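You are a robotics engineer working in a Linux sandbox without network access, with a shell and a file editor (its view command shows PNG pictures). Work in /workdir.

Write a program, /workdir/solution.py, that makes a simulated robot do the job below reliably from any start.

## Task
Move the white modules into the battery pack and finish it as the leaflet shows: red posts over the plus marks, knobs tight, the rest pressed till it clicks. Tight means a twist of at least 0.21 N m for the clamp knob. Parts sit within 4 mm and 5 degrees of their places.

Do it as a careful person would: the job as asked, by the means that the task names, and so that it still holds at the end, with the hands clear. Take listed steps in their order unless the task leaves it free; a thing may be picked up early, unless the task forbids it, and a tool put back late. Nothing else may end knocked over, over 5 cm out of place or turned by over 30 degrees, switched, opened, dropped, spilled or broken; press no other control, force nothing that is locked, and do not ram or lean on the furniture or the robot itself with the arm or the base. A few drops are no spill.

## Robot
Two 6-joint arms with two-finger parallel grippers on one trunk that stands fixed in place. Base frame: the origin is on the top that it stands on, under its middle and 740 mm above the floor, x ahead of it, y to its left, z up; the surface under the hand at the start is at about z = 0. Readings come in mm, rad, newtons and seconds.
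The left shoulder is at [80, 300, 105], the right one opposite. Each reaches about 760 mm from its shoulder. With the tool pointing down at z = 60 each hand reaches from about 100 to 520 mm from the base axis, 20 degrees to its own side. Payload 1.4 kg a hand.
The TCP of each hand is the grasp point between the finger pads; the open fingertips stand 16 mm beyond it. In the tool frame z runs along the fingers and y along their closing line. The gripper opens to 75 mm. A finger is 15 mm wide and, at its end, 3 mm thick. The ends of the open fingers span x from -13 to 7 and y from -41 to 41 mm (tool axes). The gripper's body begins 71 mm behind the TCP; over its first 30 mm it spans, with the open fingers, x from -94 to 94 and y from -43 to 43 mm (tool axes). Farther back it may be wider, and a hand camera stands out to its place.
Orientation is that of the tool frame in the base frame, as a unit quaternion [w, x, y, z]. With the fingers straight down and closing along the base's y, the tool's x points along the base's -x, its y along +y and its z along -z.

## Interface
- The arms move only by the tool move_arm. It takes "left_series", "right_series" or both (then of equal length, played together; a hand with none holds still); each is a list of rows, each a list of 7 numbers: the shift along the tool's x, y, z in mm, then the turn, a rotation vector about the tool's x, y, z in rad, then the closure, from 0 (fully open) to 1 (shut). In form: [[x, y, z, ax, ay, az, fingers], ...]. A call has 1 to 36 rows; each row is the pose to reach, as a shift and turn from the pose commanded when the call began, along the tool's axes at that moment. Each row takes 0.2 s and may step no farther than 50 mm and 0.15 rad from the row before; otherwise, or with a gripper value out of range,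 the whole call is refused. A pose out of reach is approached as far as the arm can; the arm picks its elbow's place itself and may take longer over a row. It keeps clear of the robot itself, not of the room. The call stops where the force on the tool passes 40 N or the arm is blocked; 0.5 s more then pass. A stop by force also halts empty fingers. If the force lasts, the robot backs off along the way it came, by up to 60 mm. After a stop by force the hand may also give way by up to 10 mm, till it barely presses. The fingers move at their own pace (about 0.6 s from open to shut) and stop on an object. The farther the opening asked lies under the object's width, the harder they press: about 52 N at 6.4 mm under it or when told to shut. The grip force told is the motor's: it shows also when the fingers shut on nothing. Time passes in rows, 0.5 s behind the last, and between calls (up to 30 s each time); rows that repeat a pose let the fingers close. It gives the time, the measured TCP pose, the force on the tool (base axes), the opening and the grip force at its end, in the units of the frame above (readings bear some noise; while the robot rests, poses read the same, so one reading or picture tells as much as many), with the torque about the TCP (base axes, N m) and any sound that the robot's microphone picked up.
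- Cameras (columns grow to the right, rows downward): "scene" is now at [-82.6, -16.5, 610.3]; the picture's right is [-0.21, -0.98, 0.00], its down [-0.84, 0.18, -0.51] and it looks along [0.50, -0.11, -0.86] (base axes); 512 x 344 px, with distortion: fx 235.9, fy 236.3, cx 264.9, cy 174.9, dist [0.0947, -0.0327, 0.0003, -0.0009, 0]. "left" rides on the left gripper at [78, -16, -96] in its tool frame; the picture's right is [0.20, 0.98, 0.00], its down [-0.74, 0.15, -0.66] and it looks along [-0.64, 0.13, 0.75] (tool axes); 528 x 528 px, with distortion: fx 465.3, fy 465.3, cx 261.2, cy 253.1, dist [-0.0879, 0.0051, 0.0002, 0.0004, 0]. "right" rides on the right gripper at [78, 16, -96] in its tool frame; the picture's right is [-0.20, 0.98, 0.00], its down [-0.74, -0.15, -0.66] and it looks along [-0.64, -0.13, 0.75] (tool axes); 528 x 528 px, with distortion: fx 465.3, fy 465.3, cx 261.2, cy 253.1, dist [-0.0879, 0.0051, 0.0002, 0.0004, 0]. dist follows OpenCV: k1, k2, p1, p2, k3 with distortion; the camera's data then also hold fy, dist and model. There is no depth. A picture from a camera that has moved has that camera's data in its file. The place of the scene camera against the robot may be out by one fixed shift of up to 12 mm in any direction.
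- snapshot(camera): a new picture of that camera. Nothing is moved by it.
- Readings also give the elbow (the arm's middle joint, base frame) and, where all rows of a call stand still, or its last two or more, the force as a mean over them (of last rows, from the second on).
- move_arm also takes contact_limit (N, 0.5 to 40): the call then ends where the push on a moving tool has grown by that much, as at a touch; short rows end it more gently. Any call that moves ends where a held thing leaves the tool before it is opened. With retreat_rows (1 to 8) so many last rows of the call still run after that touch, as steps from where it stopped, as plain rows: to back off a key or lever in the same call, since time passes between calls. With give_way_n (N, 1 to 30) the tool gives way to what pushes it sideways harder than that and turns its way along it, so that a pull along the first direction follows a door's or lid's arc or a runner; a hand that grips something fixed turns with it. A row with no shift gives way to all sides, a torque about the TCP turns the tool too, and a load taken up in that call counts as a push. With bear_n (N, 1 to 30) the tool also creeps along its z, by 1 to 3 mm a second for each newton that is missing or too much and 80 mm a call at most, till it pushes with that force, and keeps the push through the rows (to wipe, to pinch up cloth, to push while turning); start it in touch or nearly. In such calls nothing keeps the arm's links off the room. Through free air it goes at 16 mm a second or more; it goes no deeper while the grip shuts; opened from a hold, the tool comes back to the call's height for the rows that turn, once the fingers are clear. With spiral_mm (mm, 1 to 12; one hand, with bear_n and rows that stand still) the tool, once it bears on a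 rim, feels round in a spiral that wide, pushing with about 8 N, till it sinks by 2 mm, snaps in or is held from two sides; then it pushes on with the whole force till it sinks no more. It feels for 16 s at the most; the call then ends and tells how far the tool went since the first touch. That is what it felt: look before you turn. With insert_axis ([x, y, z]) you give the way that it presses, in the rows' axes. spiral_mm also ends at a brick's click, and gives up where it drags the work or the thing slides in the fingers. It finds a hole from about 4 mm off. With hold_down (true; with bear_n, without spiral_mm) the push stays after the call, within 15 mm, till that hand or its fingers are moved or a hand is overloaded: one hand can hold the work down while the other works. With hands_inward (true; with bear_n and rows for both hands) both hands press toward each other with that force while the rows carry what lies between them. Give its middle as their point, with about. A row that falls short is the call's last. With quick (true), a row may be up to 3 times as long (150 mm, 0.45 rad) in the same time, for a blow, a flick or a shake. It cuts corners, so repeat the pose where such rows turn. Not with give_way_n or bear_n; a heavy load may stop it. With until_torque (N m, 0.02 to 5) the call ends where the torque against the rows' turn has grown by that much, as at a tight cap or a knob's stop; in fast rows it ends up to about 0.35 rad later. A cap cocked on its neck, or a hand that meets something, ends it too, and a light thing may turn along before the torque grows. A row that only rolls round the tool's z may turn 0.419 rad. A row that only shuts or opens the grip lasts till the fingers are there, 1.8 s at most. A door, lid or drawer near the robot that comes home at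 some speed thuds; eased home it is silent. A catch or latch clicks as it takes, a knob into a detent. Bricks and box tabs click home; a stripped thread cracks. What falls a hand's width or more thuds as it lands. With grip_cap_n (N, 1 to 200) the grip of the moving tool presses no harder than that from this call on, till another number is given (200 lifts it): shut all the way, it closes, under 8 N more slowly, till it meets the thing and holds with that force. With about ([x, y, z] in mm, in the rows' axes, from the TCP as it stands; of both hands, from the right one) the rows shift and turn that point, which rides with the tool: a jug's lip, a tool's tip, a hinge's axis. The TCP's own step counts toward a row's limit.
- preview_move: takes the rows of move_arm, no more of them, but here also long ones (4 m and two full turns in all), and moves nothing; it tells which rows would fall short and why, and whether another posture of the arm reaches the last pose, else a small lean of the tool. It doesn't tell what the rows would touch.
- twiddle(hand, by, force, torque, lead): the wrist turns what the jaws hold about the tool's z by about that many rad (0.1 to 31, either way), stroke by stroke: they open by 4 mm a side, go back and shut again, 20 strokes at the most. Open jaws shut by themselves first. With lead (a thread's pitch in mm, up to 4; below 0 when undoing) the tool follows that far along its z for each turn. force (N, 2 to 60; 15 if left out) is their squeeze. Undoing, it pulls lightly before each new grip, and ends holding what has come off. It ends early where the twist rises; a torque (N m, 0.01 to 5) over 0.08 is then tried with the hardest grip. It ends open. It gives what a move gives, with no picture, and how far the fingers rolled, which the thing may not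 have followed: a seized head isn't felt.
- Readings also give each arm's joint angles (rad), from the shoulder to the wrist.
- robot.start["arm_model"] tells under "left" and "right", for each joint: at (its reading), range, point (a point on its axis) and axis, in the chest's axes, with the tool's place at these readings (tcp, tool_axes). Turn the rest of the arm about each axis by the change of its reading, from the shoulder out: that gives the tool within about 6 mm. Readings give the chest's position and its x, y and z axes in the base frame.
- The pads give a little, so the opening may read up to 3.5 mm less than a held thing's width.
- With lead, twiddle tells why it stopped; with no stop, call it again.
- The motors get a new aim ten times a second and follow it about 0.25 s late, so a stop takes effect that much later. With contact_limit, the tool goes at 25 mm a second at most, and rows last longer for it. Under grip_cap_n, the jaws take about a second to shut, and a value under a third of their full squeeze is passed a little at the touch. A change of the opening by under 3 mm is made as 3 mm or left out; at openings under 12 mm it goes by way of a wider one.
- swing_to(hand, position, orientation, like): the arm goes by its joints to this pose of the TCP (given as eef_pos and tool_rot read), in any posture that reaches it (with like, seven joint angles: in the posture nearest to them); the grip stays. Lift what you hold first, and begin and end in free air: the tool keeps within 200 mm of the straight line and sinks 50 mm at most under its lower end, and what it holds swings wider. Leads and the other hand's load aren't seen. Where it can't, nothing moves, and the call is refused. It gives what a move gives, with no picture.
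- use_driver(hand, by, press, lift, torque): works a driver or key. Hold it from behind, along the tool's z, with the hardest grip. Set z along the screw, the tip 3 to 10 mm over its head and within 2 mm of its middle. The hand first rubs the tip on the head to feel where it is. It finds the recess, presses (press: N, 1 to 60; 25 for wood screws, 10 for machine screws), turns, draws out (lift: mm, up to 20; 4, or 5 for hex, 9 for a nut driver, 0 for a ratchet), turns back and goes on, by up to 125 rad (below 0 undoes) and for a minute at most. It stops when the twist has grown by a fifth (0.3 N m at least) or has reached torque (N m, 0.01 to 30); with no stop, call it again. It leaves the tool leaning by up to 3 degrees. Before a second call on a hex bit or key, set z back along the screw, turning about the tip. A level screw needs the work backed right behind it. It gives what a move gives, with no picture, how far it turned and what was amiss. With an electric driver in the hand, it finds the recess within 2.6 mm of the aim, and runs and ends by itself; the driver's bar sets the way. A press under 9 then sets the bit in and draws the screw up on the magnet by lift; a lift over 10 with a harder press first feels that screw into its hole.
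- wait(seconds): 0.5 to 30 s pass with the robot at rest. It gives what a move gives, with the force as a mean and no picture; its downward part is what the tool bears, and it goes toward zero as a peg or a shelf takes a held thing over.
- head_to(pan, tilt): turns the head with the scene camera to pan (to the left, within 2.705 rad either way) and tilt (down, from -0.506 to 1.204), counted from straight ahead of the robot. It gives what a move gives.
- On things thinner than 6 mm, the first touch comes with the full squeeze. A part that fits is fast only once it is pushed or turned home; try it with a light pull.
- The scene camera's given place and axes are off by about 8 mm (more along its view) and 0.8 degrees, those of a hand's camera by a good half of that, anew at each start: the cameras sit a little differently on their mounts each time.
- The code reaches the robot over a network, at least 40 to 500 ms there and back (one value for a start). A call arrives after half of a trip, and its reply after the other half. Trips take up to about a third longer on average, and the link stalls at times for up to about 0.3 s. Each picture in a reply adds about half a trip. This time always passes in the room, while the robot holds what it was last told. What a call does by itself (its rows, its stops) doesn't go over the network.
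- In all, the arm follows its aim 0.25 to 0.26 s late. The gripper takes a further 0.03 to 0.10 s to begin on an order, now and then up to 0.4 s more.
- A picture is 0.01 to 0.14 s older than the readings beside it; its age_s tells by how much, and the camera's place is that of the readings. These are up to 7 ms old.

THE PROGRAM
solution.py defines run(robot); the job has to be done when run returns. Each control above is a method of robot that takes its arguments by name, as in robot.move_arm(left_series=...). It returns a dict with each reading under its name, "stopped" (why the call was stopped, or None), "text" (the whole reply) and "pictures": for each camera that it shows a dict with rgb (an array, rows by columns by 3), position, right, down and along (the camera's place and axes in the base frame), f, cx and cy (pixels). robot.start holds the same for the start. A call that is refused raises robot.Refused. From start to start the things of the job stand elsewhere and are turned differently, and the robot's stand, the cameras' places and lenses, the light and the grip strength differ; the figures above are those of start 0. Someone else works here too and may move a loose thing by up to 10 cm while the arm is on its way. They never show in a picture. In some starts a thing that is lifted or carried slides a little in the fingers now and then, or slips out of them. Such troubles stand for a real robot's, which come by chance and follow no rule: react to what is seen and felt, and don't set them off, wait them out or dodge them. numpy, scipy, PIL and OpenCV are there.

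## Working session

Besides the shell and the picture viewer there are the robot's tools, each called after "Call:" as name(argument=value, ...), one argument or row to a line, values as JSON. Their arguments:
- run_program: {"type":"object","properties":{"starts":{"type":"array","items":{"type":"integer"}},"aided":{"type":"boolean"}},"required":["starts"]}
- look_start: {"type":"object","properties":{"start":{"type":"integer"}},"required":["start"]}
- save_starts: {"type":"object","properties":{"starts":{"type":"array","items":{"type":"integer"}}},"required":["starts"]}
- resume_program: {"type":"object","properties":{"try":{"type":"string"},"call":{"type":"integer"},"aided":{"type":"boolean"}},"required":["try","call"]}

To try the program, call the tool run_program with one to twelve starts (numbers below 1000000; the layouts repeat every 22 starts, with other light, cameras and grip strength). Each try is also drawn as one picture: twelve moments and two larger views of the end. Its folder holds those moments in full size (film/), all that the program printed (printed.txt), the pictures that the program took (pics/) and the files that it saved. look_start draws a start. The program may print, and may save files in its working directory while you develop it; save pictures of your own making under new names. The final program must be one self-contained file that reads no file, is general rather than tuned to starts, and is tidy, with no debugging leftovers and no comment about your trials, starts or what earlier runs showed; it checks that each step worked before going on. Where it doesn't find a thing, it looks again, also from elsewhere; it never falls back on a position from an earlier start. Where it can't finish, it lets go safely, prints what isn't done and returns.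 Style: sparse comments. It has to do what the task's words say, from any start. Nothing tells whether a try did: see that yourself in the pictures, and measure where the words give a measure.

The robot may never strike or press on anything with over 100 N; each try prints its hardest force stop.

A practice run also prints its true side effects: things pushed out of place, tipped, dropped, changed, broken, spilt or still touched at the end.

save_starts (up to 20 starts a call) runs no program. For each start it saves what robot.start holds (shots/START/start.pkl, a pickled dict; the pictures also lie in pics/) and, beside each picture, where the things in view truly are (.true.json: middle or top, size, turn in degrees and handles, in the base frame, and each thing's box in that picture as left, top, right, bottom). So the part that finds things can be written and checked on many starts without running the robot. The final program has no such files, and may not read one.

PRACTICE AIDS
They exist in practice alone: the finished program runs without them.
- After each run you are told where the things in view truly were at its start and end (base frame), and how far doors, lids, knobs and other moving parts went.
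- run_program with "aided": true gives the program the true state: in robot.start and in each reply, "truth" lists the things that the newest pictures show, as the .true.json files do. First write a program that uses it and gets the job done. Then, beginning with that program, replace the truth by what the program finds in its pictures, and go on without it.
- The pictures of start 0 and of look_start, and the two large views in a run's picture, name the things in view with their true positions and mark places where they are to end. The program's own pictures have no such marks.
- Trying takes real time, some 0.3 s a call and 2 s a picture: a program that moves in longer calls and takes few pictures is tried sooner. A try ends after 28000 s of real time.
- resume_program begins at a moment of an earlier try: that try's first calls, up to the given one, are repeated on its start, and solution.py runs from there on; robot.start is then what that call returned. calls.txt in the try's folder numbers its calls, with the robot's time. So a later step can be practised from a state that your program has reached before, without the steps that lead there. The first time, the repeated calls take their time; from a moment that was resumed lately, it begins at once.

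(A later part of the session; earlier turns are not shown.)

```bash
cd /workdir; cat src/h_plan.py; cat t122.py; cat t123.py
```

```text
# Planning: room for the arm, paths, and the grasps and stopovers that bring a part to its place.

ROOMY, HEADROOM, LEAST_MARGIN = 15.0, 88.0, 0.04
TUCKS = [(-0.12, 1.82, 1.1, 0), (-0.1, 1.65, 1.23, 0), (-0.2, 1.55, 1.3, 0), (-0.35, 1.55, 1.25, 0)]


class Stop:
    """A place for a part; mouth is the height over it at which the part meets the rim of what takes it."""

    def __init__(self, where, turn=0.0, mouth=0.0, base=None, seat=None, cost=0.0):
        self.where, self.turn, self.mouth, self.base, self.seat, self.cost = where, turn, mouth, base, seat, cost

    def pose(self, rise=0.0):
        return shifted(self.where() @ flat(0, 0, self.turn), (0, 0, rise))


Route = collections.namedtuple("Route", "cost hand grasp stop tools")


def berth(hand, q, gaps):
    """How far hand and wrist, at these readings, stay outside the room that the robot keeps clear about itself."""
    frames, column = chain(hand, q), arm_foot(hand) * (1, -1, 1)
    tools, shoulder = frames[-1], frames[1]
    fingers = np.vstack([FINGER_BALLS * (1, s, 1, 1) for s in BOTH])
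    balls = np.vstack([fingers, HAND_BALLS * (1, SIDE[hand], 1, 1)])
    P = np.einsum("nij,kj->nki", tools[:, :3, :3], balls[:, :3]) + tools[:, None, :3, 3]
    P[:, :len(fingers)] += np.sign(fingers[:, 1:2]) * (np.reshape(gaps, (-1, 1)) / 2 * tools[:, :3, 1])[:, None]
    least = np.min([np.linalg.norm(F[:, :2, 3] - column[:2], axis=1) for F in frames[3:5]], axis=0) - PARKED_RADIUS - WRIST_RADIUS
    block = (frames[3] @ (*WRIST_BLOCK[:3], 1))[:, None, :3]
    for points, radii, rods in ((P, balls[:, 3], [MAST, *FIXED_RODS, (column + 80 * Z, column + 370 * Z, PARKED_RADIUS)]),
                                ((P - shoulder[:, None, :3, 3]) @ shoulder[:, :3, :3], balls[:, 3], SHOULDER_RODS),
                                (block, WRIST_BLOCK[3], [MAST])):
        for a, b, radius in rods:
            along = np.subtract(b, a)
            off = points - a - np.clip((points - a) @ along / (along @ along), 0, 1)[..., None] * along
            least = np.minimum(least, (np.linalg.norm(off, axis=-1) - radii).min(1) - radius)
    return least


def turns_of(kind):
    return np.arange(0, 2 * math.pi - 0.01, kind.period if kind.period > 1 else math.pi / 6)


class Planner:
    def __init__(self, world, ground):
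        self.world, self.ground = world, ground
        self.failures = []

    def margin(self, hand, T):
        return self.world.rough_joints(hand, T)[1]

    def easiest(self, hand, tools):
        """The first of these poses that is well within reach and clear of the robot, or else the best of them."""
        q, margins = self.world.rough_joints(hand, np.array(tools))
        return tools[np.minimum(np.minimum(margins / 0.12, (berth(hand, q, self.world.arms[hand].gap) - 4) / 12), 1).argmax()]

    def obstacles(self, hand=None, without=None):
        found = [(t.shape, t.T) for t in self.world.things if not t.hand and t is not without] + [(TRUNK, np.eye(4))]
        for other in HANDS if hand else ():
            if other != hand:
                arm = self.world.arms[other]
                frames = self.world.links(other, arm.q)
                found += [(LINKS[0], frames[0])] + list(zip(BERTHS, frames))[1:]
                found += [(arm.held.shape, self.world.where(arm.held))] if arm.held else []
        return found

    @staticmethod
    def room_for(shape, T, obstacles, most=ROOMY):
        return min([most] + [gap_between(shape, T, other, at, most) for other, at in obstacles])

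    @staticmethod
    def hand_parts(T, gap, held):
        return [(fingers_shape(round(gap)), T, 0), (CASING, T, 2)] + ([(held.shape, T @ held.T, 0)] if held else [])

    def lowest(self, T, gap, held):
        return min(apply(at, shape.hull)[:, 2].min() - extra for shape, at, extra in self.hand_parts(T, gap, held))

    def room(self, hand, T, gap, obstacles, held=None, most=ROOMY):
        """The least distance of arm, hand and load from the table and the obstacles; the bulkier parts need more."""
        q = self.world.rough_joints(hand, T)[0]
        frames = self.world.links(hand, q)
        least = min(most, self.lowest(T, gap, held), berth(hand, q[None], gap)[0] - 3)
        for shape, at, extra in self.hand_parts(T, gap, held):
            least = self.room_for(shape, at, obstacles, least + 2.5 * extra) - 2.5 * extra
        if held:
            least = self.room_for(held.shape, T @ held.T, list(zip(LINKS, frames))[:2], least)
        for shape, at in list(zip(LINKS, frames))[2:]:
            least = min(least, apply(at, shape.hull)[:, 2].min() - 8, self.room_for(shape, at, obstacles, least + 8) - 8)
        return least

    def opening(self, hand, T, width, obstacles):
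        """The gap to open to at a grasp, and the room that is then left on the fingers' tighter side."""
        best = (-np.inf, FULL_GAP)
        for gap in np.minimum(width + np.array([20, 14, 10, 7]), FULL_GAP):
            fingers, inside = fingers_shape(round(gap)), (gap - width) / 2
            if inside > best[0]:
                above = apply(T, fingers.hull)[:, 2].min() + 4
                best = max(best, (min(self.room_for(fingers, T, obstacles, 8), above, inside), float(gap)))
        return best[1], min(best[0], self.room(hand, T, best[1], obstacles, most=8))

    def clear_rise(self, thing, T):
        obstacles = self.obstacles(without=thing)
        rises = (h for h in range(20, 120, 8) if self.room_for(thing.shape, shifted(T, (0, 0, h)), obstacles) > 7)
        return next(rises, 120)

    def raised(self, hand, q, height):
        """A posture with the tool at that height: straight up as far as that goes, then by the shoulder."""
        T = fk(hand, q)
        for z in np.arange(T[2, 3] + 10, height + 5, 10):
            higher, margin = ik(hand, shifted(T, (0, 0, z - T[2, 3])))
            if margin < 0.08:
                break
            q = higher
        while fk(hand, q)[2, 3] < height - 6 and q[1] > -1.2:
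            q = q - (0, 0.02, 0, 0, 0, 0)
        return q

    def detours(self, hand, start, goal):
        """Postures to go by, the plainest first."""
        low = max(fk(hand, q)[2, 3] for q in (start, goal))
        yield []
        ups = [[self.raised(hand, q, low + h) for q in (start, goal)] for h in (0, 25, 55, 90, 140, 200)]
        yield from ups[:4]
        for up, tuck in zip(ups[1:], TUCKS):
            tucked = [np.array([q[0], *tuck, q[5]]) for q in (start, goal)]
            yield from ([up[0], *between, up[1]] for between in ([np.mean(tucked, 0)], tucked[:1], tucked[1:], tucked))
        yield from ups[4:] + [tucked]
        rng = self.world.rng
        for _ in range(150):
            ends = [((start, goal), *ups)[k][side] for side, k in enumerate(rng.integers(0, 4, 2))]
            between = np.clip(ends + rng.normal(size=(2, 6)) * (0.5, 0.3, 0.4, 0.4, 0.3, 0.6), Q_LOW + 0.45, Q_HIGH - 0.1)
            yield [ends[0], *between[rng.random(2) < 0.65], ends[1]]

    def path(self, hand, goal):
        """Rows of joint readings from here to the readings goal: high enough for what may have been moved, low with a load."""
        arm, obstacles = self.world.arms[hand], self.obstacles(hand)

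        def survey(q):
            T = self.world.arm_pose(hand, q, arm.way)
            return self.room(hand, T, arm.gap, obstacles, arm.held), self.lowest(T, arm.gap, arm.held), T[:3, 3]

        rooms, heights, ends = map(np.array, zip(survey(arm.q), survey(goal)))
        best = (np.inf, None)
        for count, between in enumerate(self.detours(hand, arm.q, goal)):
            rows, lack = rows_through(hand, [arm.q, *between, goal]), 0.0
            for q in rows[:-1]:
                room, height, at = survey(q)
                far = np.linalg.norm(ends - at, axis=1)
                lack = max(lack, min(ROOMY - 1, *(rooms - 2 + 0.2 * far)) - room, 0.2 * (min(HEADROOM, *(heights - 6 + 0.6 * far)) - height))
                lack = max(lack, 0.06 * (height - max(160, *heights)) * bool(arm.held))
                lack = lack if room > min(7, *(rooms - 2 + 0.05 * far)) else np.inf
                if lack >= best[0]:
                    break
            best = min(best, (lack, rows), key=lambda option: option[0])
            if best[0] <= 0.2 * max(count - 16, 0):
                return best[1]
        raise NoWay(f"no free way for the {hand} arm")

    def spots(self, thing, most):
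        """Free places on the table, the roomiest first."""
        size = np.sort(thing.shape.high - thing.shape.low)[1] / 2
        room = self.ground.room(self.obstacles(without=thing))
        cells = self.ground.points
        usable = (room > size + 14) & (cells[..., 0] > 70) & (cells[..., 0] < 540) & (np.abs(cells[..., 1]) < 560)
        merit = np.where(usable, np.minimum(room - size, 70) - 0.12 * np.abs(cells[..., 1]), -np.inf)
        found = []
        while len(found) < most and np.isfinite(merit.max()):
            found.append(cells[np.unravel_index(merit.argmax(), merit.shape)])
            merit[np.linalg.norm(cells - found[-1], axis=-1) < 65] = -np.inf
        return found

    def table_stops(self, thing, ways=None):
        """Places on the table for these rests and costs; else for the part as it is laid out or, less safely, otherwise."""
        laid_out, *standing = thing.kind.rests
        ways = ways or [(laid_out, 0.0)] + [(T, 1.5 if thing.kind is PLUG else 2.5) for T in standing] + \
            [(T, 2.0) for T in thing.kind.falls * thing.fallen]
        return [Stop(lambda T=flat(*spot[:2], yaw) @ rest: T, cost=cost) for spot in self.spots(thing, 32 if len(ways) < 3 else 16)
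                for rest, cost in ways for yaw in np.arange(12) * math.pi / 6]

    def costs(self, tools, grasps, rises, margins):
        """For each pose of a part, hand and grasp: how awkward it is, by the arm's limits, the tool's lean and what has failed."""
        lean, slack = np.arccos(np.clip(-tools[..., 2, 2], -1, 1)), margins <= LEAST_MARGIN
        lowest = np.minimum((tools[..., 2, :3] @ CASING.hull.T).min(-1) - 3, (tools[..., 2, :3] @ fingers_shape(40).hull.T).min(-1))
        base = np.where((lean < 1.12 + 0.06 * slack) & (lowest + tools[..., 2, 3] > 0.5), 1.5 * lean ** 2 + [g.cost for g in grasps], np.inf)
        above = tools.copy()
        above[..., 2, 3] += np.array(rises)[:, None]
        gaps, costs = np.broadcast_to([g.span + 10 for g in grasps], lean.shape), []
        for hand in HANDS:
            q, margin = self.world.rough_joints(hand, tools)
            margin = np.minimum(margin, self.margin(hand, above) + 0.02)
            cost = np.where(margin > margins, base + 30 * np.maximum(0.3 - margin, 0) ** 2 + 60 * np.maximum(0.085 - margin, 0), np.inf)
            near = np.isfinite(cost) & (tools[..., 0, 3] < 380)
            if near.any():
                clear = berth(hand, q[near], gaps[near])
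                cost[near] += np.where(clear > 4, np.maximum(22 - clear, 0) ** 2 / 90, np.inf)
            for T in (T for by, T in self.failures if by == hand):
                turn = np.arccos(np.clip((np.sum(tools[..., :3, :3] * T[:3, :3], axis=(-1, -2)) - 1) / 2, -1, 1))
                cost += 2.5 * np.exp(-turn / 0.3 - np.sum((tools[..., :3, 3] - T[:3, 3]) ** 2, axis=-1) / 50 ** 2)
            costs.append(cost)
        return np.stack(costs, 1)

    def possible(self, thing, grasps):
        """Yields hand and grasp wherever there is reach and room to take a part as it lies, the handiest first."""
        tools = np.array([thing.T @ g.entry for g in grasps]).reshape(1, -1, 4, 4)
        cost, obstacles = self.costs(tools, grasps, [12], LEAST_MARGIN)[0], self.obstacles(without=thing)
        for k in np.argsort(cost, axis=None)[:min(np.isfinite(cost).sum(), 400)]:
            hand, grasp = HANDS[k // len(grasps)], grasps[k % len(grasps)]
            if self.opening(hand, thing.T @ grasp.entry, grasp.span, obstacles)[1] > 0.8:
                yield hand, grasp

    def makeshifts(self, thing, most=30):
        """Grasps off the middle or askew by which a part that lies badly can be taken at all."""
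        grasps = [Grasp(g.T, g.width, g.cost + 1 + (skew / 0.2) ** 2, skew, thing.T[2, :3])
                  for g in thing.kind.grasps + thing.kind.makeshifts + thing.kind.rightings * thing.fallen for skew in fan(0.42, 0.14)]
        return [grasp for _, grasp in itertools.islice(self.possible(thing, grasps), most)]

    def drag(self, thing):
        """Hand, grasp and shift by which a part that is out of reach can be drawn nearer, by its far edge or a handle."""
        if min(np.linalg.norm(thing.T[:3, 3] - arm_foot(hand)) for hand in HANDS) < 400:
            return None
        up, obstacles = thing.T[2, :3], self.obstacles(without=thing)
        grasps = [Grasp(shifted(g.T, -up * abs(tilt) * g.width / 7), g.width, g.cost + (tilt / 0.25) ** 2, tilt, np.cross(g.T[:3, 1], up), 12)
                  for g in thing.kind.makeshifts if g.T[:3, 2] @ up < -0.75 for tilt in fan(0.6, 0.1)] + thing.kind.handles
        spare = min(10, self.room_for(thing.shape, thing.T, obstacles))
        for hand, grasp in self.possible(thing, grasps):
            T, inward = thing.T @ grasp.entry, unit((arm_foot(hand) - thing.T[:3, 3]) * (1, 1, 0))
            shifts = [np.zeros(3)]
            for turn in (0, 0.4, -0.4, 0.8, -0.8):
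                for shift in np.arange(10, 121, 10)[:, None] * (rz(turn) @ inward):
                    if (self.room_for(thing.shape, shifted(thing.T, shift), obstacles) < spare
                            or self.margin(hand, shifted(T, shift)) < LEAST_MARGIN
                            or self.room(hand, shifted(T, shift), grasp.span + 7, obstacles) < 0.8):
                        break
                    shifts.append(shift)
            shift = max(shifts, key=inward.dot)
            if shift @ inward > 25:
                return hand, grasp, shift
        return None

    def route(self, thing, goals, stopovers=()):
        """The cheapest way to one of the goals, if any: hand, grasp and stop of its first leg, and the tools' poses on all of it."""
        best = self.search(thing, goals, [])
        if best is None or best.cost > 4:
            stopovers = list(stopovers) + self.table_stops(thing)
            best = self.search(thing, goals, stopovers)
            if not thing.hand and (best is None or best.cost > 6):
                best = self.search(thing, goals, stopovers, self.makeshifts(thing)) or best
        return best

    def search(self, thing, goals, stopovers, makeshifts=()):
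        grasps = thing.kind.grasps + thing.kind.rightings * thing.fallen
        plain, ends = len(grasps), slice(1, 1 + len(goals))
        grasps += [Grasp(inv(thing.T), thing.width)] if thing.hand else makeshifts
        stops = [None] + goals + stopovers
        poses = [self.world.where(thing)] + [stop.pose() for stop in stops[1:]]
        tools = np.array(poses)[:, None] @ np.array([g.T for g in grasps])
        tools[0] = poses[0] @ np.array([g.entry for g in grasps])
        rises = [12] + [self.clear_rise(thing, goals[0].pose())] * len(goals) + [25 + stop.mouth for stop in stopovers]
        margins = np.full(tools.shape[:2], 0.085)
        margins[0] = margins[:, plain:] = LEAST_MARGIN
        puts = self.costs(tools, grasps, rises, margins)
        if thing.kind is KNOB:
            for k, hand in enumerate(HANDS):
                puts[ends, k] += 25 * (1 + tools[ends, :, 2, 2]).clip(0) ** 0.5 + (ik(hand, tools[ends])[0][..., 5] + 1.6).clip(0)
        picks = puts.copy()
        if thing.kind in (MONITOR, PLUG) and goals[0].seat:
            puts[ends] += 15 * (1 + tools[ends, None, :, 2, 2])
        picks[1:, :, plain:] = np.inf
        puts[1:] += np.array([stop.cost for stop in stops[1:]])[:, None, None]
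        if thing.hand:
            puts[ends, :, -1] += 5 * thing.setbacks ** 2
            picks[0] = np.inf
            picks[0, HANDS.index(thing.hand), -1] = 0
        else:
            puts[[bool(stop and stop.base) for stop in stops], :, plain:] = np.inf
        picks, puts = picks.reshape(len(stops), -1), puts.reshape(len(stops), -1)
        obstacles, checked = self.obstacles(without=thing), {(0, picks[0].argmin())} if thing.hand else set()
        for _ in range(900):
            total, legs = cheapest(picks, puts, len(goals))
            if not np.isfinite(total):
                return None
            touched = {(node, label) for start, label, stop in legs for node in (start, stop)}
            if checked.issuperset(touched):
                _, label, stop = legs[0]
                ahead = [(HANDS[label // len(grasps)], tools[node, label % len(grasps)]) for node, label in touched if node]
                return Route(total, HANDS[label // len(grasps)], grasps[label % len(grasps)], stops[stop], ahead)
            for node, label in touched - checked:
                checked.add((node, label))
                hand, k = HANDS[label // len(grasps)], label % len(grasps)
                room = self.opening(hand, tools[node, k], grasps[k].width if node else grasps[k].span, obstacles)[1]
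                more = 0.15 * max(6 - room, 0) if room > (-0.5 if thing.hand and k == plain else 0.8) else np.inf
                if node > len(goals) and not stops[node].base:
                    more += 2 * (room < 3)
                    if self.room_for(thing.shape, poses[node], obstacles) < 12:
                        puts[node] = np.inf
                picks[node, label] += more
                puts[node, label] += more
        return None

    def view_pose(self, hand, target, distance, aside=0.0):
        """A free pose of the tool from which its camera sees a point, from about that far and that far round."""
        other = next(name for name in HANDS if name != hand)
        screens = [(TRUNK, np.eye(4)), (CASING, self.world.tool(other))] + list(zip(LINKS, chain(other, self.world.arms[other].q)))
        arm, mount, obstacles = self.world.arms[hand], self.world.mount(hand), self.obstacles(hand)
        bearing = math.atan2(*(target - arm_foot(hand))[1::-1])
        eye, sight = mount[:3, 3], mount[:3, :3] @ unit((0, -0.2, 1))
        grid = np.meshgrid(fan(3.0, 0.3), fan(0.75, 0.15), fan(0.6, 0.3), (0.7, 0.85, 1, 1.2, 1.5))
        turn, lean, tilt, farther = (values.ravel() for values in grid)
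        tools = np.tile(np.eye(4), (len(turn), 1, 1))
        tools[:, :3, :3] = Rotation.from_euler("ZYX", np.column_stack([bearing + turn, math.pi - lean, tilt])).as_matrix()
        tools[:, :3, 3] = target - np.einsum("nij,nj->ni", tools[:, :3, :3], eye + sight * distance * farther[:, None])
        q, margins = self.world.rough_joints(hand, tools)
        costs = np.abs(turn - aside) + 1.5 * np.abs(lean + 0.3) + 3 * np.abs(farther - 1) + 2 * np.abs(tilt)
        usable = np.flatnonzero((margins > 0.1) & (q[:, 0] * SIDE[hand] > -1.75) & (tools[:, 2, 3] > HEADROOM + 30))
        for k in usable[np.argsort(costs[usable])][:300]:
            line = np.linspace(apply(tools[k], eye), target, 20)[:-1]
            own = list(zip(LINKS, chain(hand, q[k])))[:2]
            if all(shape.distance(apply(inv(at), line), 15) > 8 for shape, at in screens + own) and \
                    self.room(hand, tools[k], arm.gap, obstacles, arm.held, 30) > 25:
                return tools[k]
        return None


def cheapest(picks, puts, goals, stopover=3.0):
    """The cheapest chain of at most four legs from node 0 to one of the next nodes: its cost and (start, label, stop) of each."""
    labels = np.arange(picks.shape[1])
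    to = puts[1:1 + goals].argmin(0) + 1
    values, steps = [puts[to, labels]], [(to, None)]
    for _ in range(3 * (len(picks) > 1 + goals)):
        onward = picks + values[-1]
        onward[:1 + goals] = np.inf
        through = puts + onward.min(1)[:, None] + stopover
        to = through.argmin(0)
        values.append(through[to, labels])
        steps.append((to, onward.argmin(1)))
    totals = picks[0] + np.array(values)
    depth, label = np.unravel_index(totals.argmin(), totals.shape)
    legs, start = [], 0
    for to, following in steps[depth::-1]:
        legs.append((start, label, to[label]))
        start, label = to[label], None if following is None else following[to[label]]
    return float(totals.min()), legs


def rows_through(hand, postures):
    """Joint readings, row by row, along straight lines between postures, slowing down at each."""
    rows = []
    for a, b in zip(postures, postures[1:]):
        poses = [fk(hand, a + s * (b - a)) for s in np.linspace(0, 1, 6)]
        length = sum(max(np.linalg.norm(B[:3, 3] - A[:3, 3]) / 36, angle_between(A, B) / 0.11) for A, B in zip(poses, poses[1:]))
        count = math.ceil(length) + 3
        speed = np.minimum(np.minimum(np.arange(count) + 1, count - np.arange(count) - 0.5), 3)
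        rows += [a + s * (b - a) for s in np.cumsum(speed) / speed.sum()] if length > 0.01 else []
    return rows or [postures[-1]]
import sys,time
exec(open('devw.py').read())
class Rb:
    class Refused(Exception): pass
def fresh(): return load('runs/058_start162/ck_630.pkl',Rb())
def trial(name,change):
    job=fresh();cap=job.world.all(BLACK_CAP)[0];change(job,cap);t=time.time()
    r=job.route(cap,job.steps[6]);print(name,r and (round(r.cost,1),r.hand),'%.1fs'%(time.time()-t))
trial('as is',lambda j,c:0)
def up(yaw):
    def f(j,c): c.T=flat(139,-498,yaw)@BLACK_CAP.falls[1];c.fallen=True
    return f
for y in (0,0.8,1.6,2.4): trial('upside %.1f'%y,up(y))
def low(z):
    def f(j,c): c.T=shifted(c.T,(0,0,z))
    return f
for z in (-6,-10,-14): trial('z %d'%z,low(z))
def nomod(j,c):
    for m in j.world.all(MODULE): j.world.remove(m)
try: trial('nomod',nomod)
except Exception as e: print('nomod',repr(e))
d='runs/061_start184'
P=sorted(glob.glob(d+'/pics/*.png'),key=lambda p:int(os.path.basename(p).split('_')[0]))
C=[int(l.split()[0]) for l in open(d+'/calls.txt') if 'snapshot' in l];ims=[]
for c,p in zip(C,P[-len(C):]):
    j=json.load(open(p[:-4]+'.json'));T=pose(j['position'],np.column_stack([j['right'],j['down'],j['along']]))
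    Q=apply(inv(T),(139,-498,10));uv=Q[:2]/Q[2]*j['f']+(j['cx'],j['cy'])
    if Q[2]>50 and Q[2]<(1100 if 'scene' in p else 620) and 0<uv[0]<520 and 0<uv[1]<(344 if 'scene' in p else 528):
        im=cv2.imread(p);s=60 if 'scene' in p else 200
        im=cv2.resize(cv2.getRectSubPix(im,(s,s),tuple(map(float,uv))),(190,190));im=im if 'scene' in p else im[::-1,::-1].copy()
        cv2.putText(im,'%d %s %.0f'%(c,p[:-4].split('_')[-1],Q[2]),(3,14),0,0.5,(0,255,255),1);ims.append(im)
tile(ims,8)
import sys,time
exec(open('devw.py').read())
class Rb:
    class Refused(Exception): pass
def fresh(): return load('runs/058_start162/ck_630.pkl',Rb())
job=fresh();cap=job.world.all(BLACK_CAP)[0];cap.T=flat(139,-498,0)@BLACK_CAP.falls[1];cap.fallen=True
pl=job.planner
def leans(gs): return sorted({round(math.acos(np.clip(-g.T[2,2],-1,1))/DEG) for g in gs})
print('grasps',leans(BLACK_CAP.grasps),'rightings',leans(BLACK_CAP.rightings),'makeshifts',leans(BLACK_CAP.makeshifts))
gs=BLACK_CAP.grasps+BLACK_CAP.rightings
print('pick upside',[(h,leans([g])[0]) for h,g in pl.possible(cap,gs)])
for yaw in (0,1,2):
    cap.T=flat(300,-350,yaw)@BLACK_CAP.falls[0]
    print('lying',sorted({leans([g])[0] for h,g in pl.possible(cap,gs)}),job.route(cap,job.steps[6]) is not None)
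for xy in ((139,-498),(300,-350),(350,-450)):
    cap.T=flat(*xy,0)@BLACK_CAP.falls[1];r=job.route(cap,job.steps[6]);print(xy,r and r.cost)
# what the pictures of 184 give
d='runs/061_start184'
P=sorted(glob.glob(d+'/pics/*.png'),key=lambda p:int(os.path.basename(p).split('_')[0]))
C=[int(l.split()[0]) for l in open(d+'/calls.txt') if 'snapshot' in l];pic=dict(zip(C,P[-len(C):]))
for c in (373,375,377,637,639,682):
    job=fresh();E=job.eyes;W=job.world;W.remove(W.all(BLACK_CAP)[0]);E.lost={BLACK_CAP};E.balances['right']=Balance()
    W.x[W.at['right']]=ARM_MEAN
    for k in [k for k in C if 'right' in pic[k]][:14]: E.balances['right'].table(loadpic(pic[k])['rgb'])
    W.arms['right'].gap=48
    v=E.view_of('right',loadpic(pic[c]));f=Finder(W,E.ground,'right',v)
    G=f.guesses(BLACK_CAP,0.15,True)
    print(c,[(round(s,2),round(E.rating('right',v,s,T,BLACK_CAP),2),round(T[2,2],1),apply(T,BLACK_CAP.shape.middle)[:2].round()) for s,T in G][:6])
    new=E.discover('right',v)
    for t in new: print('   ->',t,t.T[:3,3],'up %.2f'%t.T[2,2],t.fallen,'upended',E.is_upended('right',v,t),t.votes)
```

```bash
cd /workdir; cat src/f_find.py; cat src/i_cell.py
```

```text
# Finding things in a picture by their colours.

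def rests_period(kind, rest):
    return kind.period if abs(rest[2, 2]) > 0.9 else 2 * math.pi


class Finder:
    def __init__(self, world, ground, eye, view):
        self.ground, self.eye, self.view = ground, eye, view
        self.lifts = {FRAME: (14, 0) if world.all(REST) else (14,), SPACER: (6, 0)}
        self.cell = 1 if eye == "scene" else 3
        columns, rows = np.meshgrid(np.arange(0, view.w, self.cell), np.arange(0, view.h, self.cell))
        self.uv = np.stack([columns, rows], -1).astype(np.float32)
        self.rays = view.rays(self.uv).reshape(-1, 3)
        self.camera = world.camera(eye)[0]
        self.near = np.zeros(columns.shape, np.float32)
        self.known = np.full(columns.shape, -1)
        self.cover(world.scene(eye))

    def cover(self, scene):
        near, colour, which = (v.reshape(self.near.shape) for v in cast(self.rays, self.camera, scene))
        hit = (which >= 0) & (near > self.near)
        self.near[hit], self.known[hit] = near[hit], colour[hit]

    def seeds(self, kind, most):
        """Middles of the patches of a kind's colour that nothing known accounts for."""
        view, level = self.view, apply(kind.rests[0], kind.anchor)[2]
        ground = view.on_level(self.camera, self.uv, level)
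        depth = (ground - self.camera[:3, 3]) @ self.camera[:3, 2]
        usable = self.ground.holds(ground) & (depth < (1200 if self.eye == "scene" else 620))
        taken = cv2.dilate((self.known >= 0).astype(np.uint8), np.ones((3, 3), np.uint8)) > 0
        like = (view.like(kind.colour) * view.valid)[::self.cell, ::self.cell] * usable * ~taken
        patch = min(kind.shape.radius * 0.35, 40) if kind not in (CHASSIS, MODULE) else 12
        size = patch * view.f[0] / np.median(depth[usable]) / self.cell if usable.any() else 1
        around = cv2.GaussianBlur(view.like(kind.colour)[::self.cell, ::self.cell].copy(), (0, 0), 3 * max(size, 1))
        like = cv2.GaussianBlur(like, (0, 0), max(size, 1)) - around * (kind.shape.radius < 60)
        reach = 2 * int(max(size, 1.5)) + 1
        rows, columns = np.nonzero((like >= cv2.dilate(like, np.ones((reach, reach), np.uint8))) & (like > 0.1))
        order = np.argsort(-like[rows, columns])[:most]
        return ground[rows[order], columns[order]]

    def match(self, kind, poses, slide):
        """The best of these poses, each shifted in the picture by up to slide (mm): its score and the pose."""
        view, camera, shape = self.view, self.camera, kind.shape
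        into = inv(camera)
        middle = apply(into @ poses[0], shape.middle)
        corners = np.vstack([apply(into @ T, shape.hull) for T in poses])
        if corners[:, 2].min() < 40:
            return -1.0, poses[0]
        uv = view.project(corners)
        step = max(shape.radius * view.f[0] / middle[2] / (30 if shape.radius > 100 else 17), 0.7)
        pad = int(slide * view.f[0] / middle[2] / step) + 1
        low, count = uv.min(0) - (3 + pad) * step, np.minimum(np.ptp(uv, axis=0) / step, 150).astype(int) + 7 + 2 * pad
        grid = low + step * np.stack(np.meshgrid(np.arange(count[0]), np.arange(count[1])), -1)
        hidden = lookup(self.near, grid / self.cell)
        shown = lookup(view.valid, grid) * (hidden < 1 / (middle[2] + 0.2 * shape.radius))
        table = lookup(view.like("table"), grid)
        inside = {c: shown * ((lookup(view.like(c), grid) if c != ANY else 0.7 - 0.7 * table) * 1.3 - 0.3 - 0.7 * table)
                  for c in np.unique(shape.colours)}
        main = np.bincount(shape.colours, [np.prod(np.sort(np.ptp(s.corners, axis=0))[1:]) for s in shape.solids]).argmax()
        around = shown * (hidden == 0) * (table - (lookup(view.like(main), grid) if main != ANY else 0))
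        inner = grid[pad:-pad, pad:-pad]
        rays, best = view.rays(inner).reshape(-1, 3), (-1.0, poses[0])
        for T in poses:
            M = inv(T) @ camera
            near, solid = (v.reshape(inner.shape[:2]) for v in shape.cast(M[:3, 3], rays @ M[:3, :3].T))
            body = near > 0
            ring = (cv2.dilate(body.astype(np.uint8), np.ones((5, 5), np.uint8)) > 0) & ~body
            total, weights = 0.0, 1e-6
            for evidence, mask in [(around, ring)] + [(inside[c], body & (shape.colours[solid] == c)) for c in inside]:
                if mask.any():
                    weight = math.sqrt(mask.sum())
                    total = total + cv2.matchTemplate(evidence.astype(np.float32), mask.astype(np.float32), cv2.TM_CCORR) / weight
                    weights += weight
            if body.any() and total.max() / weights > best[0]:
                shift = (np.array(np.unravel_index(total.argmax(), total.shape))[::-1] - pad) * step
                centre = apply(T, shape.middle)
                there = view.on_level(camera, view.project(apply(into, centre)) + shift, centre[2])
                best = (float(total.max() / weights), shifted(T, there - centre))
        return best

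    def guess(self, kind, seed, rest):
        period = rests_period(kind, rest)
        stride = min(0.3, 14 / kind.shape.radius)
        yaws = np.linspace(0, period, math.ceil(period / stride), endpoint=False)
        anchor, eye = apply(rest, kind.anchor), self.camera[:3, 3]
        seed = eye + (seed - eye) * (anchor[2] - eye[2]) / (seed[2] - eye[2])
        poses = [flat(*seed[:2], yaw) @ pose((-anchor[0], -anchor[1], 0)) @ rest for yaw in yaws]
        score, T = self.match(kind, poses, 20 if kind in (CHASSIS, MODULE) else 0.7 * kind.shape.radius)
        if score > 0.1:
            centre = pose(apply(T, kind.shape.middle) * (1, 1, 0))
            turns = np.linspace(-1, 1, 7) * min(stride, period / 2) if period > 0.1 else [0]
            score, T = self.match(kind, [centre @ flat(0, 0, a) @ inv(centre) @ T for a in turns], 0.12 * kind.shape.radius)
        return score, T

    def leaflet(self):
        """The leaflet's pose by its lower edge: paper behind it, table before it and beside its ends."""
        def strip(x0, x1, y0, y1):
            return np.array([(x, y, 0) for x in np.linspace(x0, x1, 9) for y in (y0, y1)])

        view, into = self.view, inv(self.camera)
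        taken = cv2.dilate((self.known >= 0).astype(np.float32), np.ones((3, 3), np.uint8))
        paper, table = view.like("paper") * view.valid * (1 - taken), np.maximum(view.like("table") * view.valid, 0.7 * taken)
        parts = ((paper, strip(-200, 200, 5, 14)), (table, strip(-200, 200, -14, -7)), (table, strip(224, 250, -4, 12)),
                 (table, strip(-250, -224, -4, 12)), (paper, strip(170, 200, 5, 14)), (paper, strip(-200, -170, 5, 14)),
                 (1 - table, strip(-190, 190, 50, 110)))
        places = np.stack(np.meshgrid(np.arange(330, 740, 4), np.arange(-520, 521, 8), 0), -1).reshape(-1, 1, 3)
        best = (0.0, None)
        for yaw in np.arange(-0.5, 0.51, 0.04) - math.pi / 2:
            score, left = np.ones(len(places)), np.arange(len(places))
            for evidence, points in parts:
                uv = view.project(apply(into, places[left] + points @ rz(yaw).T))
                score[left] *= 0.15 + 0.85 * lookup(evidence, uv).mean(1)
                left = left[score[left] > max(best[0], 0.02)]
            if len(left):
                k = left[score[left].argmax()]
                best = (float(score[k]), flat(*places[k, 0, :2], yaw))
        return best

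    def guesses(self, kind, least, fallen):
        if kind is LEAFLET:
            found = [self.leaflet()] if self.eye == "scene" else []
        else:
            rests = [shifted(rest, (0, 0, lift)) for rest in kind.rests for lift in self.lifts.get(kind, (0,))]
            found = [self.guess(kind, seed, rest) for seed in self.seeds(kind, 6 + kind.count) for rest in rests + kind.falls * fallen]
        return [guess for guess in found if guess[0] > least]


class Glimpse:
    """What a close view shows of a part's colours where nothing known has them."""

    def __init__(self, finder, shape):
        self.view, self.camera, self.near, self.cell, self.shape = finder.view, finder.camera, finder.near.copy(), finder.cell, shape
        self.uv, known = finder.uv.reshape(-1, 2), finder.known.ravel()
        expected = np.where(known >= 0, known, np.where(finder.ground.holds(self.view.on_level(self.camera, self.uv, 0)), TABLE, ANY))
        usual = np.where(expected == ANY, 0.85, np.maximum(self.view.likes(expected, self.uv), 0.3)).astype(np.float32)
        self.novelty = {c: ((self.view.likes(np.full(len(usual), c), self.uv) - usual) * lookup(self.view.valid, self.uv)).reshape(self.near.shape)
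                        for c in np.unique(shape.skin[2])}

    def places(self, rng, R):
        """For each turn, a middle at which some point of the part would lie in line with a new patch of its colour."""
        points, _, colours = self.shape.skin
        weight = np.ravel([cv2.GaussianBlur(e.clip(0), (0, 0), 2) ** 3 + 1e-9 for e in self.novelty.values()]).reshape(len(self.novelty), -1)
        weight = (weight / np.sqrt(weight.sum(1, keepdims=True))).astype(float)
        colour, cell = np.divmod(rng.choice(weight.size, len(R), p=weight.ravel() / weight.sum()), weight.shape[1])
        counts = np.unique(colours, return_counts=True)[1]
        k = np.argsort(colours)[(np.cumsum(counts) - counts)[colour] + rng.integers(0, counts[colour])]
        offsets = np.einsum("nij,nj->ni", R, points[k])
        return self.view.on_level(self.camera, self.uv[cell], rng.uniform(5, 100, (len(R), 1)) + offsets[:, 2:]) - offsets

    def explained(self, R, centres):
        """For many turns and middles of the part: how much of it would show, weighted by its fit and plain."""
        points, normals, colours = self.shape.skin
        R = (R.transpose(0, 2, 1) @ self.camera[:3, :3]).astype(np.float32)
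        Q = points @ R + apply(inv(self.camera), centres).astype(np.float32)[:, None]
        depth, uv = np.maximum(Q[..., 2], 60), self.view.project(Q)
        area = np.maximum(-np.sum(normals @ R * Q, axis=2), 0) / depth * (300 / depth) ** 2
        area *= (lookup(self.near, uv / self.cell) < 1 / (depth - 4)) * lookup(self.view.valid, uv)
        fit = sum(np.sum(area[:, colours == c] * lookup(e, uv[:, colours == c] / self.cell), axis=1) for c, e in self.novelty.items())
        return np.array([fit, area.sum(1)]) / len(points)


def settled(shape, R, centres, relief):
    """Lets a shape sink onto the relief from many turns and middles; gives these as they come to rest."""
    slopes = np.stack(np.meshgrid(*[np.arange(-2, 3, dtype=np.float32)] * 2), -1).reshape(-1, 2)
    for step in (0.2, 0.07, 0.025):
        P = shape.skin[0][:150] @ R.transpose(0, 2, 1).astype(np.float32)
        need = relief(P[..., :2] + centres[:, None, :2]) - P[..., 2]
        heights = (need[:, None] - step * slopes @ P[..., :2].transpose(0, 2, 1)).max(2)
        a, b = step * slopes[(heights + step * np.abs(slopes).sum(1)).argmin(1)].T
        R = Rotation.from_rotvec(np.column_stack([np.arctan(b), -np.arctan(a), 0 * a])).as_matrix() @ R
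    return R, np.column_stack([centres[:, :2], heights.min(1)])


def perches(kind, glimpses, relief, rng):
    """Guesses for a part that has dropped onto other things: poses in which it could rest there, bred by their fit."""
    shape, rests = kind.shape, np.array(kind.rests + kind.falls)[:, :3, :3]
    way = rng.integers(0, len(rests), 12000)
    R = Rotation.from_euler("z", rng.uniform(0, 2 * math.pi, (len(way), 1))).as_matrix() @ rests[way]
    centres = np.vstack([glimpse.places(rng, share) for glimpse, share in zip(glimpses, np.array_split(R, len(glimpses)))])
    for age, scale in enumerate(0.2 * 0.8 ** np.arange(11)):
        if age < 6:
            R, centres = settled(shape, R, centres, relief)
        fit, area = sum(glimpse.explained(R, centres) for glimpse in glimpses)
        order = np.argsort(10 * (centres[:, 2] > 125) - fit)
        best = [order[way[order] == k][:int(2000 * scale) // len(rests)] for k in range(len(rests))]
        guesses = [(float(fit[k] / max(area[k], 0.5)), pose(centres[k], R[k]) @ pose(-shape.middle)) for k, *_ in best if fit[k] > 0.6 * fit.max()]
        R, centres, way = (np.concatenate([values[np.concatenate(best)]] * 8) for values in (R, centres, way))
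        noise = rng.normal(size=(len(way), 6)) * scale * (np.arange(len(way)) >= len(way) // 8)[:, None]
        R, centres = Rotation.from_rotvec(noise[:, 3:] * (age > 4, age > 4, 2)).as_matrix() @ R, centres + shape.radius * noise[:, :3]
    return guesses


class Ground:
    """Where the table has been seen, in cells of 10 mm."""

    def __init__(self):
        self.points = np.stack(np.meshgrid(np.arange(-150, 851, 10.0), np.arange(-950, 951, 10.0), 0.0), -1)[:, :, 0]
        self.table = np.zeros(self.points.shape[:2], bool)
        self.bare, self.outline = self.table.copy(), self.table.astype(np.uint8)

    def under(self, scene):
        mask = np.zeros(self.table.shape, np.uint8)
        for shape, T in scene:
            for solid in shape.solids if shape is TRUNK else [shape]:
                cells = (apply(T, solid.corners) - self.points[0, 0])[:, :2] / 10
                cv2.fillConvexPoly(mask, cv2.convexHull(np.round(cells).astype(np.int32)), 1)
        return mask

    def note(self, view, camera, scene):
        Q = apply(inv(camera), self.points)
        bare = (Q[..., 2] > 50) & (Q[..., 2] < 1200) & (lookup(view.like("table") * view.valid, view.project(Q)) > 0.6)
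        self.bare |= bare
        self.table |= bare | (cv2.dilate(self.under(scene), np.ones((3, 3), np.uint8)) > 0)
        cells = cv2.findNonZero(cv2.morphologyEx(self.table.astype(np.uint8), cv2.MORPH_OPEN, np.ones((5, 5), np.uint8)))
        if cells is not None:
            cv2.fillConvexPoly(self.outline, cv2.convexHull(cells), 1)

    def holds(self, P):
        return lookup(cv2.erode(self.outline, np.ones((3, 3), np.uint8)), (P - self.points[0, 0])[..., :2] / 10) > 0

    def relief(self, scene):
        """A function that gives the height of the scene at places on the table."""
        low, high, far = self.points[0, 0, :2], self.points[-1, -1, :2], 30000.0
        grid = np.stack(np.meshgrid(*(np.arange(a, b, 2.5) for a, b in zip(low, high)), far), -1)[:, :, 0]
        near = cast(grid.reshape(-1, 3) * (1, -1, 1) / far, pose((0, 0, far), rx(math.pi)), scene)[0]
        heights = (far - 1 / near).reshape(grid.shape[:2]).astype(np.float32)
        return lambda P: lookup(heights, (P - low) / 2.5)

    def near(self, point, reach):
        return np.exp(-np.sum((self.points - point)[..., :2] ** 2, axis=-1) / reach ** 2)

    def room(self, obstacles):
        free = cv2.morphologyEx(self.table.astype(np.uint8), cv2.MORPH_CLOSE, np.ones((2, 2), np.uint8)) & ~self.under(obstacles)
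        return 10 * cv2.distanceTransform(free, cv2.DIST_L2, 5)

    def unexplained(self, scene):
        """For each cell, how much table about it has neither been seen bare nor lies by something known."""
< truncated lines 241-328 >
...ing, fallen=False)
        self.ground.note(view, world.camera(eye)[0], [(t.shape, t.T) for t in world.things if not t.hand])
        fitted += self.discover(eye, view)
        for thing in fitted if eye in HANDS else ():
            if thing.kind is STAND:
                self.orient(eye, view, thing)
        return fitted

    def merit(self, eye, view, thing, T):
        """How well a thing's edges would fit a picture at that pose; nothing is taken in."""
        state, P = self.world.state(), self.world.P.copy()
        thing.T = T
        merit = self.world.fit(eye, view, thing, spread(3, 3), 0.2) or 0.0
        self.world.set_state(state)
        self.world.P = P
        return merit

    def orient(self, eye, view, stand):
        """The stand's ends look much alike and its long edges fit anywhere along them, so close views try it turned and shifted."""
        poses = [[stand.T @ flat(x, 0, turn) for x in (0, -8, 8, -16, 16, -24, 24)] for turn in (0, math.pi)]
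        self.world.loosen(stand.at, spread(3 * np.abs(stand.T[:3, 0]), 0))
        merits = np.array([[self.merit(eye, view, stand, T) - 0.04 * (k > 0) for k, T in enumerate(row)] for row in poses])
        stand.votes += merits[0].max() - merits[1].max()
        way = int(stand.votes < 0)
        dbg('stand', stand.T[:3, 3], (100 * merits).astype(int).tolist(), '%.2f' % stand.votes, 'MOVED' * bool(way or merits[way].argmax())) #dbg
        stand.T, stand.votes = poses[way][merits[way].argmax()], abs(stand.votes)
        self.world.fit(eye, view, stand)

    def find_ends(self, eye, view, frame):
        """The frame's long edges fit wherever it lies along them, so its ends are sought by their colour."""
        x, shifts, camera = fan(280, 4), fan(96, 4), self.world.camera(eye)[0]
        Q = apply(inv(camera) @ self.world.where(frame), np.stack(np.meshgrid(x, (-21, 0, 21), 8), -1).reshape(-1, 3))
        uv, others = view.project(Q), [entry for entry in self.world.scene(eye) if entry[0] is not frame.shape]
        steep = -Q @ camera[2, :3] > 0.55 * np.linalg.norm(Q, axis=1)
        free = (cast(view.rays(uv), camera, others)[0] * Q[:, 2] < 1.01) * lookup(view.valid, uv) * (Q[:, 2] > 40) * steep
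        brass = (free * lookup(view.like("brass") - np.maximum(view.like("table"), view.like("dark")), uv)).reshape(3, -1)
        off = np.abs(x - shifts[:, None])
        scores = (off < 176) @ (brass[0] + brass[2]) + (np.abs(off - STUD) < 16) @ brass[1] - 0.04 * np.abs(shifts)
        dbg('ends %.0f gain %.1f' % (shifts[scores.argmax()], scores.max() - scores[len(shifts) // 2])) #dbg
        if scores.max() > scores[len(shifts) // 2] + 5:
            frame.T = frame.T @ pose((shifts[scores.argmax()], 0, 0))
            self.world.loosen(frame.at, spread(5 * np.abs(frame.T[:3, 0]), 0))
            self.world.fit(eye, view, frame)

    def is_upended(self, eye, view, thing):
        """Whether a fallen link or cap has turned out to be the other way up; only the holes in its foot tell."""
        M, circle = inv(self.world.camera(eye)[0]) @ self.world.where(thing), np.array([rz(a)[0] for a in np.arange(12) * math.pi / 6])
        facing = -unit(apply(M, thing.shape.middle)) @ M[:3, 2]
        for x in thing.kind.holes if thing.dropped and abs(facing) > 0.4 else ():
            uv = view.project(apply(M, np.array([2.5 * circle, 7.3 * circle]) + (x, 0, thing.shape.high[2] * (facing > 0))))
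            which = cast(view.rays(uv).reshape(-1, 3), self.world.camera(eye)[0], self.world.scene(eye))[2].reshape(2, -1)
            free = (which == self.world.things.index(thing)) & (lookup(view.valid, uv) > 0.99)
            if free.sum(1).min() > 7:
                inner, outer = (np.median(ring[used], axis=0).clip(0) + 10 for ring, used in zip(lookup(view.rgb, uv), free))
                spot, body = (np.log(c[::2] / c[1]) for c in (inner, outer))
                hollow = inner.sum() < 0.89 * outer.sum() and spot @ body > 0.4 * body @ body - 0.1 * np.linalg.norm(body) - 0.01
                thing.votes += abs(facing) * (1 if hollow == (facing < 0) else -1)
                dbg('holes facing %.2f light %.2f tint %.2f %.2f votes %.2f' % (facing, inner.sum() / outer.sum(), spot @ unit(body), np.linalg.norm(body), thing.votes)) #dbg
        upended = thing.votes < 0
        if upended:
            thing.T, thing.votes, thing.fallen = thing.T @ pose(2 * thing.shape.middle, rx(math.pi)), -thing.votes, True
        return upended

    def merit_of_guess(self, eye, view, kind, T, doubt):
        thing = self.world.add(kind, T, doubt)
        merit = self.merit(eye, view, thing, T)
        self.world.remove(thing)
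        return merit

    def rating(self, eye, view, score, T, kind):
        """How likely a guess is: by its colours, from near by also by its edges, and less so if it has the part fallen over."""
        if eye in HANDS and score > 0.25 and kind.falls:
            score += 1.3 * self.merit_of_guess(eye, view, kind, T, LYING)
        return score - 0.12 * kind.has_fallen(T)

    def discover(self, eye, view):
        finder, found = Finder(self.world, self.ground, eye, view) if self.missing() else None, []
        for group in SEARCH_ORDER:
            guesses = [(*guess, kind) for kind in group if self.lacks(kind) for guess in finder.guesses(kind, 0.15, kind in self.lost)]
            for score, T, kind in sorted(guesses, key=lambda guess: -self.rating(eye, view, *guess)):
                if self.lacks(kind) and (kind is LEAFLET or self.is_vacant(kind, T)):
                    plain = score > 0.25 if eye in HANDS or kind is LEAFLET else score > 0.42 and kind in LARGE
                    if kind is STAND:
                        plain = plain and score > 0.5 and np.linalg.norm((T - finder.camera)[:3, 3]) < 420
                    new = self.confirm(eye, view, kind, T) if plain else []
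                    if new:
                        finder.cover([(thing.shape, thing.T) for thing in new])
                    elif kind is not LEAFLET:
                        self.leads.append((kind, T, score))
                    found += new
        for kind in (kind for kind in self.missing() if kind in self.lost and kind.mass and eye in HANDS):
            found += self.discover_perched(finder, kind)
        return found

    def discover_perched(self, finder, kind):
        glimpses = self.glimpses[kind] = self.glimpses.get(kind, [])[-5:] + [Glimpse(finder, kind.shape)]
        relief = self.ground.relief([(t.shape, t.T) for t in self.world.things if not t.hand] + [(TRUNK, np.eye(4))])
        guesses = [guess for guess in perches(kind, glimpses, relief, self.world.rng) if guess[0] > 0.08]
        for score, T in sorted(guesses, key=lambda guess: -guess[0] - self.merit_of_guess(finder.eye, finder.view, kind, guess[1], PERCHED))[:1]:
            new = self.confirm(finder.eye, finder.view, kind, T, PERCHED) if score > 0.2 else []
            dbg('perched', kind.name, '%.2f' % score, apply(T, kind.shape.middle), T[2, :3], new) #dbg
            self.leads.append((kind, T, 2 * score))
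            return new
        return []

    def is_vacant(self, kind, T, overlap=10.0, without=None):
        vague = (LEAFLET, STAND) if kind in BRIGHT else (LEAFLET,)
        others = [(t.shape, t.T) for t in self.world.things if not t.hand and t.kind not in vague and t is not without]
        centre = apply(T, kind.shape.middle)[None]
        return all(gap_between(kind.shape, T, shape, at, 1) > -overlap and shape.distance(apply(inv(at), centre), 1) > 0
                   for shape, at in others + [(TRUNK, np.eye(4))])

    def confirm(self, eye, view, kind, T, doubt=None):
        """Adds a thing where its edges bear the guess out, with what belongs to it."""
        world = self.world
        thing = world.add(kind, T, doubt if doubt is not None else LYING if kind in (MONITOR, PLUG) or T[2, 2] < 0.9 else ON_TABLE)
        thing.fallen, thing.dropped = kind.has_fallen(T), kind in self.lost
        if kind is LEAFLET:
            return [thing]
        least = (0.5 if eye in HANDS else 0.35) + 0.03 * thing.fallen
        shows = self.shown(eye, view, thing)[0] > (0.4 if kind in LARGE else 0.6) + 0.15 * thing.fallen
        if not shows or not world.fit(eye, view, thing, spread(3, 3), least) or not self.is_vacant(kind, thing.T, 4.5, thing):
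            world.remove(thing)
            return []
        like, tight = world.place(thing), spread((1, 1, 0.1), (0.2, 0.2, 0.7))
        if kind is FULL_RACK:
            spacers = [world.add(SPACER, thing.T @ slot, tight, like) for slot in SLOTS]
            rack = world.add(RACK, thing.T, tight, world.place(thing))
            world.remove(thing)
            return spacers + [rack]
        if kind is FRAME and not world.all(REST):
            return [thing, world.add(REST, shifted(thing.T, (0, 0, -14)), 3 * tight, like)]
        return [thing]


# Both arms and the cameras together: getting about, and finding what is on the table.

PARKED = np.array([1.35, -0.05, 1.0, 1.3, 0.0, 0.0])


class Cell:
    def __init__(self, robot):
        self.robot, self.world = robot, World()
        self.arms = {hand: Arm(robot, self.world, hand) for hand in HANDS}
        self.arms["left"].other, self.arms["right"].other = self.arms["right"], self.arms["left"]
        self.eyes = Eyes(robot, self.world)
        self.planner = Planner(self.world, self.eyes.ground)
        self.parked, self.started, self.surveyed = set(), False, False

    @property
    def chassis(self):
        return self.world.all(CHASSIS)[0]

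    def go(self, hand, q):
        self.arms[hand].follow(self.planner.path(hand, q))

    def park(self, hand):
        if hand not in self.parked:
            self.go(hand, PARKED * (SIDE[hand], 1, 1, 1, 1, 1))
            self.parked.add(hand)

    def take_up(self, hand):
        """Makes a hand the working one, with the other out of its way."""
        self.park(self.arms[hand].other.hand)
        self.parked.discard(hand)
        return self.arms[hand]

    def travel(self, hand, T):
        self.go(hand, self.take_up(hand).joints_for(T))

    def nearer_hand(self, point):
        return "left" if point[1] > 0 else "right"

    def bring_camera(self, point, distance=330.0, aside=0.0, hands=HANDS):
        """Sets a hand's camera where it sees a point; gives that hand, or None where there is no such view."""
        for hand in sorted(hands, key=lambda hand: hand != self.nearer_hand(point)):
            if np.linalg.norm(point - arm_foot(hand)) < 900:
                self.take_up(hand)
                T = self.planner.view_pose(hand, point, distance, aside)
                with contextlib.suppress(NoWay):
                    if T is not None:
                        self.travel(hand, T)
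                        return hand
        return None

    def look_at(self, point, distance=330.0, aside=0.0, hands=HANDS):
        hand = self.bring_camera(point, distance, aside, hands)
        return self.eyes.look(hand) if hand else []

    def scan(self, pans=(0.0, 0.6, -0.6), tilt=1.0):
        for hand in HANDS:
            self.park(hand)
        fitted = []
        for pan in pans:
            self.robot.head_to(pan=pan, tilt=tilt)
            fitted += self.eyes.look("scene")
        return fitted

    def lift_clear(self):
        """Raises both hands from where they start, straight up."""
        for hand, arm in self.arms.items():
            if hand not in self.parked:
                arm.follow(rows_through(hand, [arm.posture.q, self.planner.raised(hand, arm.posture.q, 240)]))

    def calibrate(self, hand):
        middle = apply(self.chassis.T, (0, -24, 10))
        toward = unit((arm_foot(hand) - middle) * (1, 1, 0)) * max(np.linalg.norm(arm_foot(hand) - middle) - 520, 0)
        for distance, aside in ((400, 0), (300, 0.9), (300, -0.9)):
            self.look_at(middle + toward, distance, aside, [hand])

    def search(self, kinds, patient=True, looks=30):
        """Follows up leads and looks over the table that nothing accounts for, till none of these kinds is missing."""
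        eyes, ground = self.eyes, self.eyes.ground
        fresh = np.min([np.linalg.norm(ground.points - arm_foot(hand), axis=-1) for hand in HANDS], axis=0) < 740
        for leaflet in self.world.all(LEAFLET):
            x, y, _ = np.moveaxis(apply(inv(leaflet.T), ground.points), -1, 0)
            fresh &= (np.abs(x) > 235 + 0.4 * y) | (y < -15)
        lost = [eyes.last_seen.pop(kind) for kind in kinds if kind in eyes.last_seen]
        for count in range(looks if patient else 9 * len(lost)):
            wanted = set(kinds) & set(eyes.missing())
            if not wanted:
                break
            if count == 12:
                eyes.lost |= wanted
                self.scan()
            eyes.leads = [(kind, T, score) for kind, T, score in eyes.leads if eyes.lacks(kind) and eyes.is_vacant(kind, T)]
            leads = [3 * score * ground.near(apply(T, kind.shape.middle), 25) for kind, T, score in eyes.leads if kind in wanted]
            worth = np.max([0.6 * ground.unexplained(self.planner.obstacles()) + 0.01 * ground.outline] + leads, axis=0)
            worth = worth + sum(1.5 * ground.near(point, 130) * ground.outline for point in lost)
            place = ground.points[np.unravel_index((worth * fresh).argmax(), worth.shape)]
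            fresh = fresh * (1 - 0.75 * ground.near(place, 80))
            eyes.leads = [(kind, T, score * (0.4 if np.linalg.norm(T[:2, 3] - place[:2]) < 70 else 1)) for kind, T, score in eyes.leads]
            self.look_at(place, 330, (0, 0.8, -0.8)[count % 3])
            dbg('search', [k.name for k in wanted], place) #dbg

    def regain(self, things):
        """Looks for things that may have been moved together, ever farther from where they were."""
        hands = [hand for hand, arm in self.world.arms.items() if not arm.held]
        for shift in (3, 12, 45):
            self.world.shake(things, shift)
            pan = math.atan2(things[0].T[1, 3], things[0].T[0, 3] + 80)
            if things[0] in self.scan([pan]) + self.look_at(things[0].T[:3, 3], hands=hands):
                return
        raise Missing(f"the {things[0]} is not where it was")

    def survey(self):
        for hand in HANDS if not self.started else ():
            self.world.fit(hand, self.eyes.view_of(hand, self.robot.start["pictures"][hand]), None, least=0.45)
        self.started = True
        self.lift_clear()
        self.scan()
        if not self.world.all(CHASSIS):
            self.scan((0.3, -0.3), 0.85)
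            self.search([CHASSIS])
        if not self.world.all(CHASSIS):
            raise Missing("the chassis was not found")
        for hand in HANDS:
            self.calibrate(hand)
        for hand in HANDS:
            self.park(hand)
        self.eyes.drop_guesses()
        self.scan()
        dbg('leaflet', [t.T[:3, 3] for t in self.world.all(LEAFLET)]) #dbg
        self.search(KINDS, looks=12)
        self.surveyed = True
```

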